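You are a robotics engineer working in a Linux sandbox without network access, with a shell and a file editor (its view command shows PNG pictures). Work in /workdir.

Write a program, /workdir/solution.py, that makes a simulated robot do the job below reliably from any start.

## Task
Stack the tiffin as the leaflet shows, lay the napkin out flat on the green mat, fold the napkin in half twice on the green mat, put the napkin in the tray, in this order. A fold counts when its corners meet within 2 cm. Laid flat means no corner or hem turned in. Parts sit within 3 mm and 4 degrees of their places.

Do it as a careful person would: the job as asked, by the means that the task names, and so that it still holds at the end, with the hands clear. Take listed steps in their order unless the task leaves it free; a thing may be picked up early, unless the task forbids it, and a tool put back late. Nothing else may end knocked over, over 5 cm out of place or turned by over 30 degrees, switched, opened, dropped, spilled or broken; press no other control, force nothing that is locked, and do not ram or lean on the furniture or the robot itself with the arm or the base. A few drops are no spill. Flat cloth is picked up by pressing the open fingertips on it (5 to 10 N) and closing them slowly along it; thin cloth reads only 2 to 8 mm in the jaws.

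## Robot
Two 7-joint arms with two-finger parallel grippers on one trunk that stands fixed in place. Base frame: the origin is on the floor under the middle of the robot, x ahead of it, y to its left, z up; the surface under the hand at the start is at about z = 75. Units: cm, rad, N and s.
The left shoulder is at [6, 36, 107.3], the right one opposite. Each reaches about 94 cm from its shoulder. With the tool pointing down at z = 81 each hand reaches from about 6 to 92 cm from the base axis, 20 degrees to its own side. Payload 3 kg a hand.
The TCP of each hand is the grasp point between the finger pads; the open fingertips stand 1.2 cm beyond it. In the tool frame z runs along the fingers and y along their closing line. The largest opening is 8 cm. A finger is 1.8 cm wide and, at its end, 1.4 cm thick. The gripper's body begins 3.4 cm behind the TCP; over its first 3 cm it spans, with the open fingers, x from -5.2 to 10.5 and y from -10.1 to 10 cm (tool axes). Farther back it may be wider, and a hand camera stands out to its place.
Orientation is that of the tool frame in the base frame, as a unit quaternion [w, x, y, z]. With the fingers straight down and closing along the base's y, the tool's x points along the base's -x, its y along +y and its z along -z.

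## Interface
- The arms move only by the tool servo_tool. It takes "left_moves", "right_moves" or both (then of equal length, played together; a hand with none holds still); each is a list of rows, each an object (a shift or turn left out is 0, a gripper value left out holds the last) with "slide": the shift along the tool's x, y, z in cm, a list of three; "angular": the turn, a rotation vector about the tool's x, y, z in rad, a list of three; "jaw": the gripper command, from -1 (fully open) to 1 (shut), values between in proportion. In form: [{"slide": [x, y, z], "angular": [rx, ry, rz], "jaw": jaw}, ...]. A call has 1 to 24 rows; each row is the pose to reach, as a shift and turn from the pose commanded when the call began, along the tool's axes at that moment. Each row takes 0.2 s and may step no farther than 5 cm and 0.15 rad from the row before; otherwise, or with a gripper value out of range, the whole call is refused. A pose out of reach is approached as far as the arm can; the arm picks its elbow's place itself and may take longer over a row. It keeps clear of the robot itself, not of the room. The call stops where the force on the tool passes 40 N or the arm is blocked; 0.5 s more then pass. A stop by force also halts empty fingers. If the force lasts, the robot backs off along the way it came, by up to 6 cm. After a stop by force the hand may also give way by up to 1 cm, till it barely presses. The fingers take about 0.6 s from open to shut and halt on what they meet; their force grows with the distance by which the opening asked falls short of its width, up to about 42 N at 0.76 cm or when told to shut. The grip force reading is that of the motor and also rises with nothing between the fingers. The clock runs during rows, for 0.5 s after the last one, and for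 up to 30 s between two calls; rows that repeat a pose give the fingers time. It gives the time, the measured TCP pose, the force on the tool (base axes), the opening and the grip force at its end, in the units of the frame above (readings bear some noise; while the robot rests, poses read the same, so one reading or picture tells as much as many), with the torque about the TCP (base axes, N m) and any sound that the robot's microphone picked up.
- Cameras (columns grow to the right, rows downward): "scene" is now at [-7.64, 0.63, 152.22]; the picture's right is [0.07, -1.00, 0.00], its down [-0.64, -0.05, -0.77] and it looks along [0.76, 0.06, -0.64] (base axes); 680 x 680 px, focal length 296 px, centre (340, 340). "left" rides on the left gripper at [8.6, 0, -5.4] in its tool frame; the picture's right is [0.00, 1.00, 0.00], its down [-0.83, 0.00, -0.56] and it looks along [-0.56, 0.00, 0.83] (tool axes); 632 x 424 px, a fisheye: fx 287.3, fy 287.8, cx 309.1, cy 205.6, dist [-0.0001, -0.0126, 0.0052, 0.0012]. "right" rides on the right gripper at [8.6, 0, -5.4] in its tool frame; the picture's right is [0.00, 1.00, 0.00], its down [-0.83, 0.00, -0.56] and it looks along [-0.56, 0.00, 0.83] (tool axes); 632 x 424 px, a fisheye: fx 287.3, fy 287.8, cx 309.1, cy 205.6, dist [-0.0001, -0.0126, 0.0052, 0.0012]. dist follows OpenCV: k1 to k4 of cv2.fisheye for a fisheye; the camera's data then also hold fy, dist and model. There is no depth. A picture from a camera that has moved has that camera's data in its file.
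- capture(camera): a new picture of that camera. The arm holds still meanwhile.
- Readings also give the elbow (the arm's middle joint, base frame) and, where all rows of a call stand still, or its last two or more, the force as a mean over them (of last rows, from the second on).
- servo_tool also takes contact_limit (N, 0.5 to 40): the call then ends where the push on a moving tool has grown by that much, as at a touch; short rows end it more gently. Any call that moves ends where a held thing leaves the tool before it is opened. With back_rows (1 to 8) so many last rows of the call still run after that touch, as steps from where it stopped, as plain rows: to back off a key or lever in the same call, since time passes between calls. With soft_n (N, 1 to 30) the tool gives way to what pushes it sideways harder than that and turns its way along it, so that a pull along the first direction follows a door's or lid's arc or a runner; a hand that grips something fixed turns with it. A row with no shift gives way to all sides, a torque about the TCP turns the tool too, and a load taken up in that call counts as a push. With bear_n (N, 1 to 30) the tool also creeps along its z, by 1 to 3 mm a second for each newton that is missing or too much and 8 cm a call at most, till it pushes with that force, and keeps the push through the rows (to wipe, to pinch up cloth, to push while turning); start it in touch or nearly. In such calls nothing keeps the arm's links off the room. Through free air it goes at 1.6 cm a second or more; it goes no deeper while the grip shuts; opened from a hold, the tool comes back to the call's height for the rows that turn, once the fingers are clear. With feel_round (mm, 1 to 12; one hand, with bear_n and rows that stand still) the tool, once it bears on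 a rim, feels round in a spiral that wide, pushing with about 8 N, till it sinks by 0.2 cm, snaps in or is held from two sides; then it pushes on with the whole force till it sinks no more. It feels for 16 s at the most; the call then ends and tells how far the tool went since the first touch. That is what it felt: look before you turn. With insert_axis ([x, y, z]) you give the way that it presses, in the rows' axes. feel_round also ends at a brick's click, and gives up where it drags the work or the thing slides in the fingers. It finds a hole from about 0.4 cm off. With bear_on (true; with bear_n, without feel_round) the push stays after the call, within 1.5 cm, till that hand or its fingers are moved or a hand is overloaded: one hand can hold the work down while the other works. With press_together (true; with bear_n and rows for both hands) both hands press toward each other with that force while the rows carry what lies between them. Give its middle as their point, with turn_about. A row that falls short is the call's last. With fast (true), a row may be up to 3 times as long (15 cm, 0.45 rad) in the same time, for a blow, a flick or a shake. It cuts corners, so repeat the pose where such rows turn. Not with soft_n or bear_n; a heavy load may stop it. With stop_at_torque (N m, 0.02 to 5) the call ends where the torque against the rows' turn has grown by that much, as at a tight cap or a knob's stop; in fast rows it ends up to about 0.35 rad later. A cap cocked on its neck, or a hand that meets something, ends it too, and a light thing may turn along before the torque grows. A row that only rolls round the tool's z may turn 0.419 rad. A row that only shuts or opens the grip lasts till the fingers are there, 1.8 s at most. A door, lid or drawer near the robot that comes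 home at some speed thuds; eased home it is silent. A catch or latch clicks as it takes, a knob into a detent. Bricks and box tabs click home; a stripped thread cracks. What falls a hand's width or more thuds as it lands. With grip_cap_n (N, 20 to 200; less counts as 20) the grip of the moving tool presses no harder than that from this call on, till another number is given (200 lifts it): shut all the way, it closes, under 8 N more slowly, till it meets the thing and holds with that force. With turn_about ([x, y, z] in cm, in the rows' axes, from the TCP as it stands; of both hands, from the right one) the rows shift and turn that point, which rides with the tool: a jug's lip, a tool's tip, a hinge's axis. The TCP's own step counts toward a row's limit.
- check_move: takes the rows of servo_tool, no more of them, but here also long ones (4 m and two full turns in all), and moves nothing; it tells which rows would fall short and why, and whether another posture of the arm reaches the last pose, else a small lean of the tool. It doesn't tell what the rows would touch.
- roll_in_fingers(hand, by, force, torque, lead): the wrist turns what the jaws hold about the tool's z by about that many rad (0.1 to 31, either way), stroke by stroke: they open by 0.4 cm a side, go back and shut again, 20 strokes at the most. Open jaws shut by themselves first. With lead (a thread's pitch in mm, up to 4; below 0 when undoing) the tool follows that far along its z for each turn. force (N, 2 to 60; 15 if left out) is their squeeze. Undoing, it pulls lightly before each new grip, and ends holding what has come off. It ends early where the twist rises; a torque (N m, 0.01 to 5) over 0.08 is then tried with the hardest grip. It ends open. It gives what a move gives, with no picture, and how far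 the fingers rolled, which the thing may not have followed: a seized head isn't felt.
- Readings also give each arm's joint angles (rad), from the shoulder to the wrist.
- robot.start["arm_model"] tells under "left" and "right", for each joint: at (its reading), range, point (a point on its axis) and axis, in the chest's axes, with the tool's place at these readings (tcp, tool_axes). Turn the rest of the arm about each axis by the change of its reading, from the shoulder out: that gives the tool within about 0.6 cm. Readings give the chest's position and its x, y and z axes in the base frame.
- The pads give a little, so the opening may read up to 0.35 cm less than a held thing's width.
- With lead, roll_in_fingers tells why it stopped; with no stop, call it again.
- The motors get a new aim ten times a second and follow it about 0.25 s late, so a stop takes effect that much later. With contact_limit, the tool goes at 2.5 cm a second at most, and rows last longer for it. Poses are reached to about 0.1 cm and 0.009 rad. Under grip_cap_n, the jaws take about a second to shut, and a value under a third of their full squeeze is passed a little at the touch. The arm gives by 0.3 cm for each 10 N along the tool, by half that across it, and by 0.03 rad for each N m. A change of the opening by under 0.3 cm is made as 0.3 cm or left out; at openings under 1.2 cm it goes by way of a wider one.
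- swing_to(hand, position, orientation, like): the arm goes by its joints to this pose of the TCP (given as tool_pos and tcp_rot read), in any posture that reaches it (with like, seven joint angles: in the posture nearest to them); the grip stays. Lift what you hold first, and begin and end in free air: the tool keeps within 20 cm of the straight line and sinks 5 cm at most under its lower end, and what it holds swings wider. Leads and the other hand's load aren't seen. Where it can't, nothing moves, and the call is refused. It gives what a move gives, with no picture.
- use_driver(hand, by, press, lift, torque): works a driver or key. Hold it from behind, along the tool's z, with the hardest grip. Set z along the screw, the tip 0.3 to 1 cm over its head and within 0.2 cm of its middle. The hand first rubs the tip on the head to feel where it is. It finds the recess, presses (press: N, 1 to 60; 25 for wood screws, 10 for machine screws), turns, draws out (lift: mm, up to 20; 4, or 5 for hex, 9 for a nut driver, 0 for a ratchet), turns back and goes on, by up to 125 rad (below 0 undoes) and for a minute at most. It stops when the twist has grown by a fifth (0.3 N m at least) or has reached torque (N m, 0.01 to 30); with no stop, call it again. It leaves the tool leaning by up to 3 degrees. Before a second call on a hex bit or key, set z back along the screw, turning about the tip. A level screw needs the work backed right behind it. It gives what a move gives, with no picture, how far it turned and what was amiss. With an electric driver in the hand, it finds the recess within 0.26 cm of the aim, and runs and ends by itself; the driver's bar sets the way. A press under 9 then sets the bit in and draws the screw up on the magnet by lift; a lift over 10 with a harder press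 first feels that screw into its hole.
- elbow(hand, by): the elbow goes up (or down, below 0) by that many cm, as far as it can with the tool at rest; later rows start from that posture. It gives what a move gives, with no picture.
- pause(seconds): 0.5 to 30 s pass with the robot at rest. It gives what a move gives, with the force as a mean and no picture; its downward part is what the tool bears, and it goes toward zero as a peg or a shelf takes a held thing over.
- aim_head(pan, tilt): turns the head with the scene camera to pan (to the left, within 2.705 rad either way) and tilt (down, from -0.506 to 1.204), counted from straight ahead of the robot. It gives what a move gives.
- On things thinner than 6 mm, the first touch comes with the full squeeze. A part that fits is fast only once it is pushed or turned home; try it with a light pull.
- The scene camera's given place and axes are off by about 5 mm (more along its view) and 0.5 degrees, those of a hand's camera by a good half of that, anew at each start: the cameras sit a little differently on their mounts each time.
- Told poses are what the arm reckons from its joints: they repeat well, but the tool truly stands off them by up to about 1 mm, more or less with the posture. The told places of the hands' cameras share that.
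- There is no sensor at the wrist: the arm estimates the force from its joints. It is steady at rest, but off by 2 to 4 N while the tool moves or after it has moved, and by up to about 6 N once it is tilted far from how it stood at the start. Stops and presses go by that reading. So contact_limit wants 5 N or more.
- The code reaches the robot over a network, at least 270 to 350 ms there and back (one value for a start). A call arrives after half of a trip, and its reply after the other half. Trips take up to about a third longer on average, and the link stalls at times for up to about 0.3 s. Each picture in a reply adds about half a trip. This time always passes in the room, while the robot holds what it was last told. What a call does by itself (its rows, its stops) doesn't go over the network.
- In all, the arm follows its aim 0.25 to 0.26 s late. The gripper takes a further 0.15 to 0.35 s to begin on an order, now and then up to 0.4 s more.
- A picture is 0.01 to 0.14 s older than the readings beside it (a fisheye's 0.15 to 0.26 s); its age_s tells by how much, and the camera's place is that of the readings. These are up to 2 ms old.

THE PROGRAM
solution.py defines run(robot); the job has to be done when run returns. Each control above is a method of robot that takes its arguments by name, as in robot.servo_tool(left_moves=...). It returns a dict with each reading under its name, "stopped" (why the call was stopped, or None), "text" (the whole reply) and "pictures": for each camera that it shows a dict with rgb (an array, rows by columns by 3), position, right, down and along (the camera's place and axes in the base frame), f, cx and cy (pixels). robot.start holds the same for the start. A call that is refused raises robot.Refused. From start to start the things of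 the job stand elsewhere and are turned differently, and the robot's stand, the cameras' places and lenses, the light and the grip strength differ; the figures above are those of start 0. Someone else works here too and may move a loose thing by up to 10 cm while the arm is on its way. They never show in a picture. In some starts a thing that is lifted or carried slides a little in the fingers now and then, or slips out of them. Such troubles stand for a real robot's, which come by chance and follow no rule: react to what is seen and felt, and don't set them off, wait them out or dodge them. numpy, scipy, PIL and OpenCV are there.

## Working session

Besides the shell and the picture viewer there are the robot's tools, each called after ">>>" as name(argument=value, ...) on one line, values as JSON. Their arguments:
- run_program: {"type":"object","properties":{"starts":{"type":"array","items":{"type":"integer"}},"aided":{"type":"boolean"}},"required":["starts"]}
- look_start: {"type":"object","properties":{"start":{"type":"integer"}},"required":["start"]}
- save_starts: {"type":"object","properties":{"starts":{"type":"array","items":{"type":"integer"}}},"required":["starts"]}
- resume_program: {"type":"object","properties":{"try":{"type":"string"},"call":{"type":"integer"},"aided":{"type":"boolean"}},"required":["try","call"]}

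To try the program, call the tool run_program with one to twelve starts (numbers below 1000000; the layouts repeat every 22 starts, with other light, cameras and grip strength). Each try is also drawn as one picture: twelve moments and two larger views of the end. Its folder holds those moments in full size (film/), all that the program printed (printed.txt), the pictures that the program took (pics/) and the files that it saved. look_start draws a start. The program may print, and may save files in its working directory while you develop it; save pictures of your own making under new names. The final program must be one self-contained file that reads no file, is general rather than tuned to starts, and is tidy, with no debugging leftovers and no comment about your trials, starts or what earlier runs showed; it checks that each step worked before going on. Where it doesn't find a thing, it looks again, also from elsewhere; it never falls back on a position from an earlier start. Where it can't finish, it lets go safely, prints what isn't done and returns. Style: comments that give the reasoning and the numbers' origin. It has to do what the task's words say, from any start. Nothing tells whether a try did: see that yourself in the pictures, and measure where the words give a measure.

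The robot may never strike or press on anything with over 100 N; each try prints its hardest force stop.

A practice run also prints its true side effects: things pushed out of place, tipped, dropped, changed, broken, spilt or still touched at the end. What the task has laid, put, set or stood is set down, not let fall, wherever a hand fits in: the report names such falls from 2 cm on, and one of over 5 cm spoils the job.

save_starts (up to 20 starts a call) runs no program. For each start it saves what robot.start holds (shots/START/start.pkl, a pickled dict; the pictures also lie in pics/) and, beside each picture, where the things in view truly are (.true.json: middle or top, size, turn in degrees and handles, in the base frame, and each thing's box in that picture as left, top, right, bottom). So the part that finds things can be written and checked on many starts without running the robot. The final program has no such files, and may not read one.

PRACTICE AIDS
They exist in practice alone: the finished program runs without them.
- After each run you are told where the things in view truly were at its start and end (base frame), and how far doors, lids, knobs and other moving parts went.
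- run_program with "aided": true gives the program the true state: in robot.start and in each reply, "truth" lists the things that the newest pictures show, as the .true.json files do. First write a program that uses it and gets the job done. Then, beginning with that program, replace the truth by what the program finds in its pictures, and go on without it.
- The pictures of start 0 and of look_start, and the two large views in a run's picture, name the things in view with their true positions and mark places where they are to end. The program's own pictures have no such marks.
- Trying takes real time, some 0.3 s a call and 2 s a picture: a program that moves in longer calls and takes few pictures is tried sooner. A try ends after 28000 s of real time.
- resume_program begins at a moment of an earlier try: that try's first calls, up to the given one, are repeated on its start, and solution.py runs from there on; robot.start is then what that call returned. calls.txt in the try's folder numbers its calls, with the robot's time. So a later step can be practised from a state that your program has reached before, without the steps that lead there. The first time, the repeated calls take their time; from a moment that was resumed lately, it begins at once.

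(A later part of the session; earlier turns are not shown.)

```bash
cd /workdir; ls; ls dev src; wc -l src/*.py; cat dev/mk.sh; cat dev/short.sh; cat dev/seq.py
```

```text
dev
pics
runs
shots
solution.py
src
start0
v
dev:
aid.py
base.py
cal039.pkl
cam.py
crop.py
dbg.py
e1.py
e2.py
e3.py
e4.py
e5.py
e6.py
e7.py
e8.py
e9.py
ids.py
last.sh
mk.sh
mock.py
mont.py
off.py
ov.py
prim.py
seq.py
short.sh
t1.py
t10.py
t11.py
t12.py
t13.py
t14.py
t15.py
t2.py
t3.py
t4.py
t5.py
t6.py
t7.py
t8.py
t9.py
tif.py
x1.py
x2.py
x3.py
x4.py
x5.py
x6.py
x7.py
y1.py

src:
a_core.py
b_camera.py
c_find.py
d_cell.py
e_tiffin.py
f_sight.py
g_cloth.py
h_napkin.py
  159 src/a_core.py
  225 src/b_camera.py
   69 src/c_find.py
  118 src/d_cell.py
  241 src/e_tiffin.py
  194 src/f_sight.py
  212 src/g_cloth.py
  292 src/h_napkin.py
 1510 total
#!/bin/bash
cd /workdir; cat src/[a-y]_*.py dev/dbg.py $(for x in "$@"; do echo dev/$x.py; done) > solution.py; python3 -c "import ast;ast.parse(open('solution.py').read())"
#!/bin/bash
# usage: short.sh RUN starts...
R=$1; shift
for s in "$@"; do echo "== $s"; grep -v "^mat\|pic1[01] " /workdir/runs/${R}_start$s/log.txt | python3 -c "
import sys,re
for l in sys.stdin:
    l=re.sub(r'(\d\.\d\d)\d+',r'\1',l); l=l.replace('np.float64','').replace('Tip(place=','').replace('likeness=','L').replace(' out=','')
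    l=re.sub(r' +',' ',l); l=re.sub(r' top .* sides','',l); l=l.replace('(the readings are from after the stop)','').replace('; the commanded pose is now the measured one','').replace('out of reach, approached as far as the arm can','OOR')
    print(l.rstrip()[:170])"; done
import sys; sys.path.insert(0,'/workdir/dev')
from off import *
run=sys.argv[1]; n=int(sys.argv[2]); px=float(sys.argv[3]); skip=int(sys.argv[4]); rows=[]
for r in sys.argv[5:]:
    ims=[]; last=None
    for f,C in list(naps('%s_start%s'%(run,r)).items())[skip:]:
        if C[:,2].max()>8: continue
        P=load(f); S=Sight(P,C[:,:2].mean(0))
        if not S.found or S.area<100: continue
        im=draw_tips(S,P,C,'%s %s'%(r,f[-13:-9]),px=px,half=20)
        if last is not None and np.abs(last-C).max()<0.3: ims.pop()
        ims.append(im); last=C
    ims=ims[:n]; rows+=ims+[ims[0]*0]*(n-len(ims))
sheet('/workdir/v/a.png',rows,int(os.environ.get('COLS',n)))
```

```bash
cd /workdir; cat src/g_cloth.py
```

```text
# ---------------------------------------------------------------- handling cloth

AHEAD, LEFT = np.array([1.0, 0.0]), np.array([0.0, 1.0])
CLOTH = MAT + 0.15      # the height of fingertips that press on the napkin


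def by_pad(stance, spot, z, way, opening=0.0, pitch=0.0):
    """The pose that puts the tip of one pad at (spot, z) and the other pad `opening` farther along `way`.

    The stance gives the yaw and a lean across the closing line; a pitch leans the fingers along `way`.
    """
    p = pose(spot, z + 0.9 * np.linalg.norm(stance[4:]), stance[3], stance[4:] + way * pitch)
    _, y, fingers = tool_axes(p).T
    p[:3] += y * np.sign(y[:2] @ way) * opening / 2 - fingers * 1.2
    return p


def leaning(hand, yaw, poses, most=0.55):
    """The stance at this yaw that leans the least, yet reaches all of `poses(stance)` or comes nearest to it.

    It leans across the closing line, so that both pads stay on the surface. Towards the camera it can
    lean by 0.28 only before that meets the table.
    """
    stance = pose((0, 0), 0, yaw)
    side = np.sign(heading(yaw) @ heading(azimuth(hand, poses(stance)[-1])))
    for lean in np.arange(0.0, min(most, 0.28 if side > 0 else most) + 0.01, 0.04):
        stance = pose((0, 0), 0, yaw, heading(yaw) * side * lean)
        if all(stretch(hand, p) < 70.0 for p in poses(stance)):
            break
    return stance


def within_reach(hand, xy, z, yaw):
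    """A pose in free air, leaning away from the shoulder as far as the arm needs it."""
    for lean in np.arange(0.0, 0.8, 0.05):
        p = pose(xy, z, yaw, heading(azimuth(hand, xy)) * lean)
        if stretch(hand, p) < 69.5:
            break
    return p


def paired(hand, spot, z, way, opening=0.0, pitch=0.0):
    """A pose for working with both hands side by side, closing along `way`.

    Both cameras point to the right, away from the tiffin; near the robot the left wrist doesn't get quite round.
    """
    yaw = nearest_turn(bearing(way) + PI / 2, PI / 2, PI)
    if hand == 'left':
        yaw = min(yaw, azimuth(hand, spot) + 2.0)

    def poses(stance):
        return [by_pad(stance, spot, z, way, opening, pitch)]

    return poses(leaning(hand, yaw, poses))[0]


class Fingers:
    """Takes, lays and smooths cloth."""

    def __init__(self, cell):
        self.cell, self.arms = cell, cell.arms

    def stance(self, hands, way, poses, opening, ignore=()):
        """(hand, stance) that does best at closing along `way` in all of `poses(stance)`, or None."""
        best, best_merit = None, -math.inf
        busy = min(hands, key=lambda hand: abs(self.arms.at[hand][1]))
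        for hand, half_turns in itertools.product(hands, range(-2, 3)):
            yaw = nearest_turn(bearing(way) + PI / 2, 0, PI) + half_turns * PI
            leans = [pose((0, 0), 0, yaw, heading(yaw) * lean) for lean in (-0.3, -0.15, 0.15, 0.28)]
            # Near its shoulder the forearm hangs almost straight down; a lean would make the wrist flip.
            for stance in [leaning(hand, yaw, poses)] + leans * (stretch(hand, poses(leans[1])[0]) > 45):
                if all(reaches(hand, p) for p in poses(stance)):
                    gap = min(self.cell.clearance(p, opening, ignore) for p in poses(stance))
                    merit = min(gap, 1.2) - 4 * np.linalg.norm(stance[4:]) - 0.1 * abs(yaw - self.arms.at[hand][3]) \
                        - 0.5 * (hand != busy)
                    if gap > 0.3 and merit > best_merit:
                        best, best_merit = (hand, stance), merit
        return best

    def press(self, poses, opening, force):
        """Sets the fingertips down in {hand: pose} and bears on them. False if they don't get there."""
        arms, hands = self.arms, list(poses)
        over = {hand: shifted(p, z=p[2] + 5.0) for hand, p in poses.items()}
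        if all(dist(arms.at[hand][:2], p[:2]) < 12 and abs(arms.at[hand][3] - p[3]) < 0.1 and arms.at[hand][2] < 85
               for hand, p in poses.items()):
            there = arms.move({hand: [shifted(arms.at[hand], z=p[2]), p] for hand, p in over.items()}, opening=opening)
        elif len(hands) == 1:
            there = self.cell.travel(hands[0], over[hands[0]], opening=opening)
        else:
            there = self.cell.fly(over, opening=opening)
        if not there:
            return False
        if arms.move({hand: [shifted(p, z=p[2] + 1.2)] for hand, p in poses.items()}, step=1.0, contact_limit=8):
            arms.touch(hands, min(p[2] for p in poses.values()) - 0.7)
        return all(arms.at[hand][2] < p[2] + 3.0 for hand, p in poses.items()) \
            and arms.jaws(hands, None, None, None, bear_n=force)

    def gather(self, poses, opening, drifts):
        """Presses the open fingers on the cloth and shuts them slowly. True if every hand then holds some.

        A hand follows its drift by half of what it closes: so the pad on that side stays where it is.
        """
        arms = self.arms
        if not self.press(poses, opening, 8):
            return False
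        for _ in range(3):
            width = max(arms.width(hand) for hand in poses)
            widths = [*np.arange(width - 0.3, 1.3, -0.3)[:21], 0, 0, 0]
            if arms.play({hand: [(shifted(arms.at[hand], drifts[hand] * (width - w) / 2), w) for w in widths]
                          for hand in poses}, bear_n=8):
                break
        return all(arms.holds(hand) and arms.width(hand) < 2.0 for hand in poses)

    def scoop(self, hands, edge, out, span=6.2, z=CLOTH, ignore=()):
        """Takes all the layers at an edge: one pad pins the cloth `span` inside it, the other pushes it up.

        Gives the hand that holds it, or None.
        """
        def poses(stance):
            return [by_pad(stance, edge - out * span, z, out, span + 0.9)]

        plan = self.stance(hands, out, poses, span + 0.9, ignore)
        if plan and self.gather({plan[0]: poses(plan[1])[0]}, span + 0.9, {plan[0]: -out}):
            return plan[0]
        return None

    def hang_up(self, left, height):
        """Lifts what both hands hold, takes the left hand to that place and the right one beside it, and draws
        the cloth taut, which undoes the creases between them. Gives their span."""
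        arms = self.arms
        arms.move({hand: [within_reach(hand, arms.at[hand][:2], MAT + height, arms.at[hand][3])] for hand in HANDS}, step=3.0)
        start, line = dict(arms.at), arms.at['left'][:2] - arms.at['right'][:2]
        span, ways = np.linalg.norm(line), {hand: [] for hand in HANDS}
        for share in (0.33, 0.67, 1.0):
            spot = start['left'][:2] + (left - start['left'][:2]) * share
            line_now = heading(bearing(line) + (PI / 2 - bearing(line)) * share) * span
            for hand, xy in zip(HANDS, (spot, spot - line_now)):
                yaw = start[hand][3] + (paired(hand, xy, MAT + height, AHEAD)[3] - start[hand][3]) * share
                ways[hand].append(within_reach(hand, xy, MAT + height, yaw))
        arms.move(ways, step=3.0)
        # A hem is taut at about 23. A diagonal goes on giving, and past 30 the napkin narrows to a rope.
        arms.go('right', shifted(arms.at['right'], LEFT * min(span - 30.0, 0.0)), step=0.35, contact_limit=5)
        print('tight', span, dist(arms.at['left'][:2], arms.at['right'][:2]), arms.reply['left_wrist_force'], arms.reply['right_wrist_force'])
        return dist(arms.at['left'][:2], arms.at['right'][:2]) - 0.7

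    def let_go(self, hand):
        self.arms.jaws([hand], 2.5, 4.5, 4.5)
        self.arms.rise([hand], TABLE + 12, step=2.5)

    def lay(self, poses_at, hang, run_up=5.0):
        """Lays what hangs `hang` below the fingertips, so that it trails out flat behind them.

        `poses_at(back, height, pitch)` gives {hand: pose} that far short of the end and over the surface.
        """
        arms = self.arms
        start = poses_at(hang + run_up, hang + 3.0, 0.0)
        arms.move({hand: [shifted(arms.at[hand], z=p[2]), p, p, p, p] for hand, p in start.items()}, step=2.5)
        path = [poses_at(*point) for point in ((hang + run_up - 1.0, hang + 1.0, 0.0), (0.57 * hang, 0.46 * hang, 0.6),
                                               (3.0, 2.8, 0.9), (0.0, 1.3, 1.0))]
        return all(arms.holds(hand) for hand in start) \
            and arms.move({hand: [poses[hand] for poses in path] for hand in start}, step=1.5) \
            and all(arms.holds(hand) for hand in start)

    def sweep(self, poses_at, run, opening=4.5):
        """Lets go of what has been laid and tips the pleat that was held forward, with the trailing pad.

        `poses_at(ahead, height, opening)` gives {hand: pose} with that pad so far on and over the surface.
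        """
        arms = self.arms
        path = [(poses_at(0.0, 1.5, w), w) for w in (1.5, (1.5 + opening) / 2, opening, opening, opening)]
        path += [(poses_at(ahead, 1.3, opening), None) for ahead in np.linspace(0, run, math.ceil(run / 0.8) + 1)[1:]]
        hands = list(path[0][0])
        arms.play({hand: [(poses[hand], w) for poses, w in path] for hand in hands})
        arms.touch(hands, min(arms.at[hand][2] for hand in hands) - 1.5)
        arms.jaws(hands, None, None, None, bear_n=6)
        lift = [poses_at(run - 0.3, 2.5, opening), poses_at(run - 2.0, 6.5, opening)]
        arms.move({hand: [poses[hand] for poses in lift] for hand in hands}, step=2.0)

    def iron(self, pin, way, z=CLOTH, stroke=8.0):
        """Pins the cloth with one pad and strokes it along `way` with the other, which unrolls a turned-in hem."""
        arms = self.arms

        def poses(stance):
            return [by_pad(stance, pin, z, way, opening) for opening in (0.0, stroke)]

        plan = self.stance(HANDS, way, poses, stroke)
        if plan is None:
            return False
        hand, stance = plan
        if not self.press({hand: poses(stance)[0]}, 0, 5):
            return False
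        # The jaws follow their orders two rows later than the arm, so the arm gets its own that much later.
        widths = [*np.linspace(1.3, stroke, round(stroke / 0.6)), stroke, stroke, stroke]
        arms.play({hand: [(shifted(arms.at[hand], way * late / 2), w) for late, w in zip([0, 0] + widths, widths)]},
                  bear_n=5)
        arms.rise([hand], z + 5.5, step=1.5)
        return True

    def put_down(self, hands=HANDS):
        """Lowers whatever the hands hold to the mat, lets go and takes them out of the way."""
        arms = self.arms
        for hand in sorted(hands, key=arms.holds):
            if arms.holds(hand) and arms.at[hand][2] > TABLE + 8 and not arms.holds(OTHER[hand]) or \
                    arms.holds(hand) and hand == 'left' and arms.at[hand][1] > self.cell.mat[1] + 12:
                low = pose(self.cell.mat[:2] - (12, 0), MAT + 3.0, azimuth(hand, self.cell.mat[:2]))
                arms.go(hand, within_reach(hand, arms.at[hand][:2], TABLE + 40, arms.at[hand][3]),
                        within_reach(hand, low[:2] + (12, 0), TABLE + 40, low[3]), low, step=3.0)
            if arms.holds(hand) or arms.at[hand][2] < TABLE + 8:
                self.let_go(hand)
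            self.cell.park(hand)
```

```bash
cd /workdir; cat src/h_napkin.py
```

```text
# ---------------------------------------------------------------- the napkin

class Napkin:
    """Lays the napkin flat, folds it twice and puts it in the tray. What goes wrong is begun anew."""

    def __init__(self, cell):
        self.cell, self.arms, self.fingers = cell, cell.arms, Fingers(cell)
        self.mat = cell.mat[:2]
        self.near_edge = self.mat[0] - cell.mat[3] / 2
        # The napkin's line on the mat: a little towards the arm that has to reach the farthest.
        self.lane = self.mat[1] - np.clip(0.8 + 0.08 * self.mat[1], 0.0, 2.5)
        self.place = None
        self.tray = None

    def finish(self):
        self.find_tray()
        for _ in range(4):
            flat = self.spread()
            strip = self.fold_across(flat)
            quarter = strip and self.fold_along(strip)
            if quarter and self.put_in_tray(quarter):
                return
            self.fingers.put_down()
        raise GiveUp('the napkin does not stay folded')

    # ------------------------------------------------------------ looking

    def nearer(self, xy):
        return 'left' if xy[1] > 5 else 'right'

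    def find_tray(self, hands=HANDS):
        places = ([self.tray[0]] if self.tray else []) + [self.mat + (-9, y) for y in (-33, -45, -22, 33)]
        for place in places:
            hand = self.nearer(place) if len(hands) > 1 else hands[0]
            self.tray = find_tray(self.cell.look(hand, place, 32, back=6), place)
            if self.tray is not None:
                rim = box_points((-10.2, 10.2), (-10.2, 10.2), (TRAY_RIM, TRAY_RIM), (15, 15, 1))
                rim = rim[np.abs(rim[:, :2]).max(1) > 10]
                self.cell.obstacles['tray'] = turned(rim, self.tray[1]) + lifted(self.tray[0], 0.0)
                return
        raise GiveUp('the tray is not to be seen')

    def look(self, z=CLOTH):
        """A sight of the whole napkin: where it was last, else anywhere on the table."""
        places = [self.place] * (self.place is not None) \
            + [self.mat + shift for shift in ((14, -34), (0, 0), (-22, 0), (-12, -36), (10, 34), (-22, 30))]
        for place in places:
            hand = self.nearer(place)
            for turn in (0.0, 0.7, -0.7):
                sight = Sight(self.cell.look(hand, place, 32, turn - 0.7 * azimuth(hand, place), 7), place, z)
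                if not sight.found:
                    break
                if sight.whole and dist(sight.centre, place) < 9:
                    self.place = sight.centre
                    return sight
                place = sight.centre
        raise GiveUp('the napkin is not to be seen')

    # ------------------------------------------------------------ laying it flat

    def spread(self):
        """Works on the napkin till it lies flat on the mat, and gives its square."""
        for _ in range(9):
            sight = self.look()
            if sight.area < 0.55 * NAPKIN ** 2:
                self.open_up(sight)
            else:
                sight, square = self.smooth(sight)
                if self.is_flat(square) and self.on_mat(square):
                    return square
                self.lay_out(sight, square)
            self.fingers.put_down()
        raise GiveUp('the napkin does not come to lie flat')

    def take_corner(self, sight):
        """Takes the likeliest corner in reach, by its looks and by how far it sticks out. Gives the hand, or None."""
        tips = sorted(sight.tips(), key=lambda tip: -tip.likeness - 0.04 * dist(tip.place, sight.centre))
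        for hand, tip in itertools.product(('right', 'left'), tips):
            if self.fingers.stance([hand], tip.out, lambda stance: [
                    by_pad(stance, tip.place - tip.out * 4.5, CLOTH, tip.out, 5.4)], 5.4):
                print('tip', hand, tip)
                return self.fingers.scoop([hand], tip.place, tip.out, 4.5)
        raise GiveUp('the napkin is out of reach')

    def trail(self):
        """Hangs the napkin from the right hand and trails it out from the mat towards that arm's shoulder."""
        arms, y = self.arms, self.mat[1] - 14.0
        end = np.array([max(self.near_edge - 13.0, 6.0 + math.sqrt(max(46.0 ** 2 - (y + 36.0) ** 2, 0.0))), y])
        yaw, way = 0.6, heading(0.6)
        self.place = end + way * 17.0
        here, start = arms.at['right'], within_reach('right', end + way * 34.0, TABLE + 37.0, yaw)
        return arms.go('right', within_reach('right', here[:2], TABLE + 20.0, here[3]),
                       within_reach('right', here[:2] + 0.2 * (start[:2] - here[:2]), start[2], here[3]),
                       start, start, start, step=3.5) \
            and arms.go('right', within_reach('right', end + way * 31.0, TABLE + 27.0, yaw),
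                        pose(end + way * 15.0, TABLE + 12.0, yaw), pose(end, TABLE + 3.8, yaw), step=2.5) \
            and arms.holds('right')

    def take_second(self, hand, least=-1.0):
        """Takes a second corner, at least this likely to be one, while the other hand holds the first."""
        holder = self.arms.at[OTHER[hand]]
        sight = Sight(self.cell.look(hand, self.place + ((0, 8) if hand == 'left' else (-2, -13)), 31, -0.5 * azimuth(hand, self.place), 7), self.place)
        tips = sight.tips() if sight.found else []
        print('tips', sight.area, [(dist(t.place, holder[:2]), t.likeness) for t in tips])
        # The next corner along a hem is about 24 from the holder's fingers.
        for tip in sorted(tips, key=lambda tip: 0.05 * abs(dist(tip.place, holder[:2]) - 24.0) - tip.likeness):
            line = unit(tip.place - holder[:2])
            out = across(line) * np.sign(across(line) @ (tip.place - sight.centre))
            edge, back = (edge_in_lane(sight.border, tip.place - line * 2.4, way, 0.5) for way in (out, -out))
            span = np.clip(dist(edge, back) - 1.2, 3.0, 4.5)
            p = paired(hand, edge - out * span, CLOTH, out, span + 0.9)
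            if tip.likeness >= least and 0.2 < bearing(line * SIDE[hand]) < 2.0 and dist(p[:2], holder[:2]) > 18.5 \
                    and apart(p, holder) and reaches(hand, p) and self.cell.clearance(p, span + 0.9) > 0.3:
                print('second', tip, p, span)
                return self.fingers.gather({hand: p}, span + 0.9, {hand: -out})
        return False

    def open_up(self, sight):
        """Opens a crumpled napkin.

        Trailed by one corner it shows a second, mostly the opposite one. Stretched between these it
        lies down as a triangle, whose apex is a neighbour of both.
        """
        if self.take_corner(sight) == 'right' and self.trail() and self.take_second('left'):
            ends = self.lay_by_two(self.mat[0] + 5.5, NAPKIN - 4.5)
            if ends:
                self.release({'right': ends['right']}, 3.0)
                # The left hand holds on, turned and leaning so as to leave room at the apex.
                self.arms.go('left', shifted(self.arms.at['left'], AHEAD * 3.0, MAT + 3.0),
                             pose(ends['left'] + AHEAD * 3.5, MAT + 3.0, 1.1, heading(1.1) * -0.12), step=1.5)
                if self.take_second('right', 0.6):
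                    self.release(self.lay_by_two(self.mat[0] + 0.5, NAPKIN - 4.5, SHAKE), 4.0)

    def lay_by_two(self, x, hang, shake=False):
        """Stretches what the hands hold and lays it towards the leaflet, till they are at x. Gives {hand: place}."""
        left = np.array([x, self.mat[1] + 10.0])        # the left hand's body then just passes the tiffin
        span = min(self.fingers.hang_up(left - AHEAD * (hang + 5.0), hang + 3.0), 26.0)
        self.place = np.array([x - 9.0, self.mat[1] - 1.5])
        if shake:
            self.arms.go('right', shifted(self.arms.at['right'], LEFT * 1.2))
            self.arms.play({hand: [(shifted(self.arms.at[hand], AHEAD * dx), None) for dx in (4, 4, -6, -6, 7, 7, -6, -6, 7, 7, 0, 0, 0, 0, 0, 0)]
                            for hand in HANDS}, fast=True)
        return self.lay_pair({'left': left, 'right': left - LEFT * span}, hang)

    def lay_pair(self, ends, hang):
        laid = self.fingers.lay(lambda back, height, pitch: {
            hand: paired(hand, end - AHEAD * back, MAT + height, AHEAD, 0.0, 0.33 * pitch) for hand, end in ends.items()}, hang)
        return ends if laid else {}

    def release(self, ends, run):
        if ends:
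            self.fingers.sweep(lambda ahead, height, opening: {
                hand: paired(hand, end + AHEAD * ahead, MAT + height, AHEAD, opening, 0.35) for hand, end in ends.items()}, run)

    def lay_out(self, sight, square):
        """Takes a near side by both its ends, lets the napkin hang and lays it on the mat, other side up."""
        for k in sorted(range(4), key=lambda k: square.gaps.reshape(4, -1)[k].sum()):
            line = unit(square.corners[k] - square.corners[(k + 1) % 4])
            out, middle = across(line), square.on_side(k, 0.5)
            if not 0.3 < bearing(line) < 2.0:
                continue
            offsets = sight.border - middle
            band = offsets[offsets @ out > (offsets @ out).max() - 8.0] @ line
            edges = {hand: edge_in_lane(sight.border, middle + line * end, out)
                     for hand, end in (('left', band.max() - 2.5), ('right', band.min() + 2.5))}
            poses = {hand: paired(hand, edge - out * 6.2, CLOTH, out, 7.1) for hand, edge in edges.items()}
            held = 6.2 + np.mean([(middle - edge) @ out for edge in edges.values()])
            print('lay_out', k, edges, held, [self.cell.clearance(p, 7.1) for p in poses.values()])
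            if apart(*poses.values()) and all(self.cell.clearance(p, 7.1) > 0.3 and stretch(hand, p) < 70.5 for hand, p in poses.items()):
                if self.fingers.gather(poses, 7.1, {hand: -out for hand in HANDS}):
                    self.release(self.lay_by_two(self.near_edge + 0.3 + NAPKIN - held, NAPKIN - held), 4.7)
                return
        self.open_up(sight)

    def on_mat(self, quad):
        return np.all(np.abs(turned(lifted(quad.corners - self.mat, 0.0), -self.cell.mat[2])[:, :2]) < self.cell.mat[3:] / 2 + 0.3)

    @staticmethod
    def is_flat(square):
        return square.gaps.max() < 1.0 and square.excess < 1.0 and square.fit > 0.9

    def smooth(self, sight):
        """Irons turned-in corners and hems out, as long as that helps. Those turned under it can't get at."""
        square = Square(sight)
        for _ in range(6):
            print('square', sight.area, square.fit, square.excess, square.gaps.reshape(4, -1).max(1), square.gaps.sum())
            ironed = []
            for k in np.argsort(-square.gaps)[:np.sum(square.gaps >= 1.0)]:
                foot, gap = square.feet[k], square.gaps[k]
                if len(ironed) < 3 and all(dist(foot, other) > 7.5 for other in ironed):
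                    # A flap reaches as far inside the fold as the hem is missing outside it.
                    out = unit(square.hems[k] - foot)
                    if any(self.fingers.iron(foot - out * gap - way * 2.2, way) for way in (
                            heading(bearing(out) + turn) for turn in (0.0, 0.35, -0.35, 0.7, -0.7))):
                        print('iron', k, gap, foot, out)
                        ironed.append(foot)
            if not ironed:
                break
            before, sight = square.gaps.sum(), self.look()
            square = Square(sight)
            if square.gaps.sum() > 0.88 * before:
                break
        print('square', sight.area, square.fit, square.excess, square.gaps.reshape(4, -1).max(1), square.gaps.sum())
        return sight, square

    # ------------------------------------------------------------ folding

    def fold_across(self, flat):
        """Pinches the middle line up at both its ends and lays the hanging halves down together."""
        spots = {'left': flat.on_side(3, 0.5), 'right': flat.on_side(1, 0.5)}
        line = unit(spots['left'] - spots['right'])
        way, span = -across(line), dist(*spots.values()) - 4.6
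        poses = {hand: paired(hand, spot - line * SIDE[hand] * 2.3 - way * 3.0, CLOTH, way, 6.0) for hand, spot in spots.items()}
        if not self.fingers.gather(poses, 6.0, {hand: np.zeros(2) for hand in HANDS}):
            return None
        ends = {hand: np.array([self.mat[0] + 9.0, self.lane + SIDE[hand] * span / 2]) for hand in HANDS}
        self.place = np.array([self.mat[0] + 4.5, self.lane])
        if not self.lay_pair(ends, NAPKIN / 2 - 3.0):
            return None
        self.release(ends, 1.0)
        strip = Quad(self.look(CLOTH + 0.3).border)
        print('strip', strip.corners.ravel(), strip.lengths, strip.gaps, strip.excess)
        return strip if strip.lengths[1::2].max() < 15.0 and strip.lengths[::2].min() > 25.0 else None

    def fold_along(self, strip):
        """Turns one half of the strip over like a page, and irons out the hem that was held."""
        fingers, arms = self.fingers, self.arms
        hand = 'left' if strip.centre[1] > 0 else 'right'
        start, end = (strip.on_side(k, 0.5) for k in ((3, 1) if hand == 'left' else (1, 3)))
        way = unit(end - start)
        source, target = start + way * 6.2, end - way * 7.2

        def poses(stance):
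            return [by_pad(stance, source, CLOTH, -way, 7.1), by_pad(stance, target + way * 4.0, MAT + 1.8, way, 4.5, 0.35)]

        plan = fingers.stance([hand], way, poses, 7.1)
        print('fold_along', plan)
        if plan is None or not fingers.gather({hand: poses(plan[1])[0]}, 7.1, {hand: way}):
            return None
        path = [by_pad(plan[1], source + (target - source) * share, MAT + height, way, 0.0, 0.33 * pitch)
                for share, height, pitch in ((0.03, 2, 0), (0.25, 7, 0.2), (0.65, 7, 0.8), (0.92, 3.5, 1), (1, 2, 1))]
        if not (arms.go(hand, *path, step=1.5) and arms.holds(hand)):
            return None
        fingers.sweep(lambda ahead, height, opening: {
            hand: by_pad(plan[1], target + way * ahead, MAT + 0.4 + height, way, opening, 0.35)}, 4.0)
        self.place = end - way * 7.0
        for back in (10.3, 6.8):
            self.look(CLOTH + 0.6)
            for aside in (-3.4, 3.4):
                fingers.iron(end - way * back + AHEAD * aside, way, CLOTH + 0.4)
        quarter = Quad(self.look(CLOTH + 0.6).border)
        print('quarter', quarter.corners.ravel(), quarter.lengths, quarter.gaps, quarter.excess)
        quarter.spine = 3 if hand == 'left' else 1
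        return quarter

    def put_in_tray(self, quarter):
        """Carries the folded napkin by its last fold, which holds all four layers."""
        fingers = self.fingers
        self.find_tray()
        middle, turn = self.tray
        edge, out = quarter.on_side(quarter.spine, 0.5), quarter.out[quarter.spine]
        hands = sorted(HANDS, key=lambda hand: max(dist(SHOULDER[hand][:2], xy) for xy in (edge, middle)))
        hand = fingers.scoop(hands[:1], edge, out, 4.5, CLOTH + 0.4)
        if hand is None:
            return False
        self.cell.picture(hand)
        # Of the tray's four directions, the one in which the arm is the least stretched.
        plans = []
        for change in nearest_turn(turn - bearing(out), 0, PI / 2) + np.arange(-2, 3) * PI / 2:
            way = heading(bearing(out) + change)

            def poses(stance):
                return [by_pad(stance, middle - way * 8.0, TRAY_FLOOR + 14, way),
                        by_pad(stance, middle + way * 4.0, TRAY_FLOOR + 1.5, way, 3.5, 0.2)]

            stance = leaning(hand, self.arms.at[hand][3] + change, poses, 0.2)
            plans.append((not all(reaches(hand, p) for p in poses(stance)), abs(change), change, stance))
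        _, _, change, stance = min(plans, key=lambda plan: plan[:3])
        way = heading(bearing(out) + change)
        end = middle + way * 3.0
        self.place = middle
        if not fingers.lay(lambda back, height, pitch: {
                hand: by_pad(stance, end - way * back, TRAY_FLOOR + 0.4 + height + 1.0 * (pitch == 0), way, 0.0, 0.2 * pitch)}, 9.5, 1.5):
            return False
        self.cell.picture(hand)
        fingers.sweep(lambda ahead, height, opening: {
            hand: by_pad(stance, end + way * ahead, TRAY_FLOOR + 0.4 + height, way, opening, 0.2)}, 1.0, 3.5)
        laid = Quad(self.look(TRAY_FLOOR + 0.8).border)
        print('laid', laid.corners.ravel(), laid.lengths, laid.gaps, laid.excess)
        return True
```

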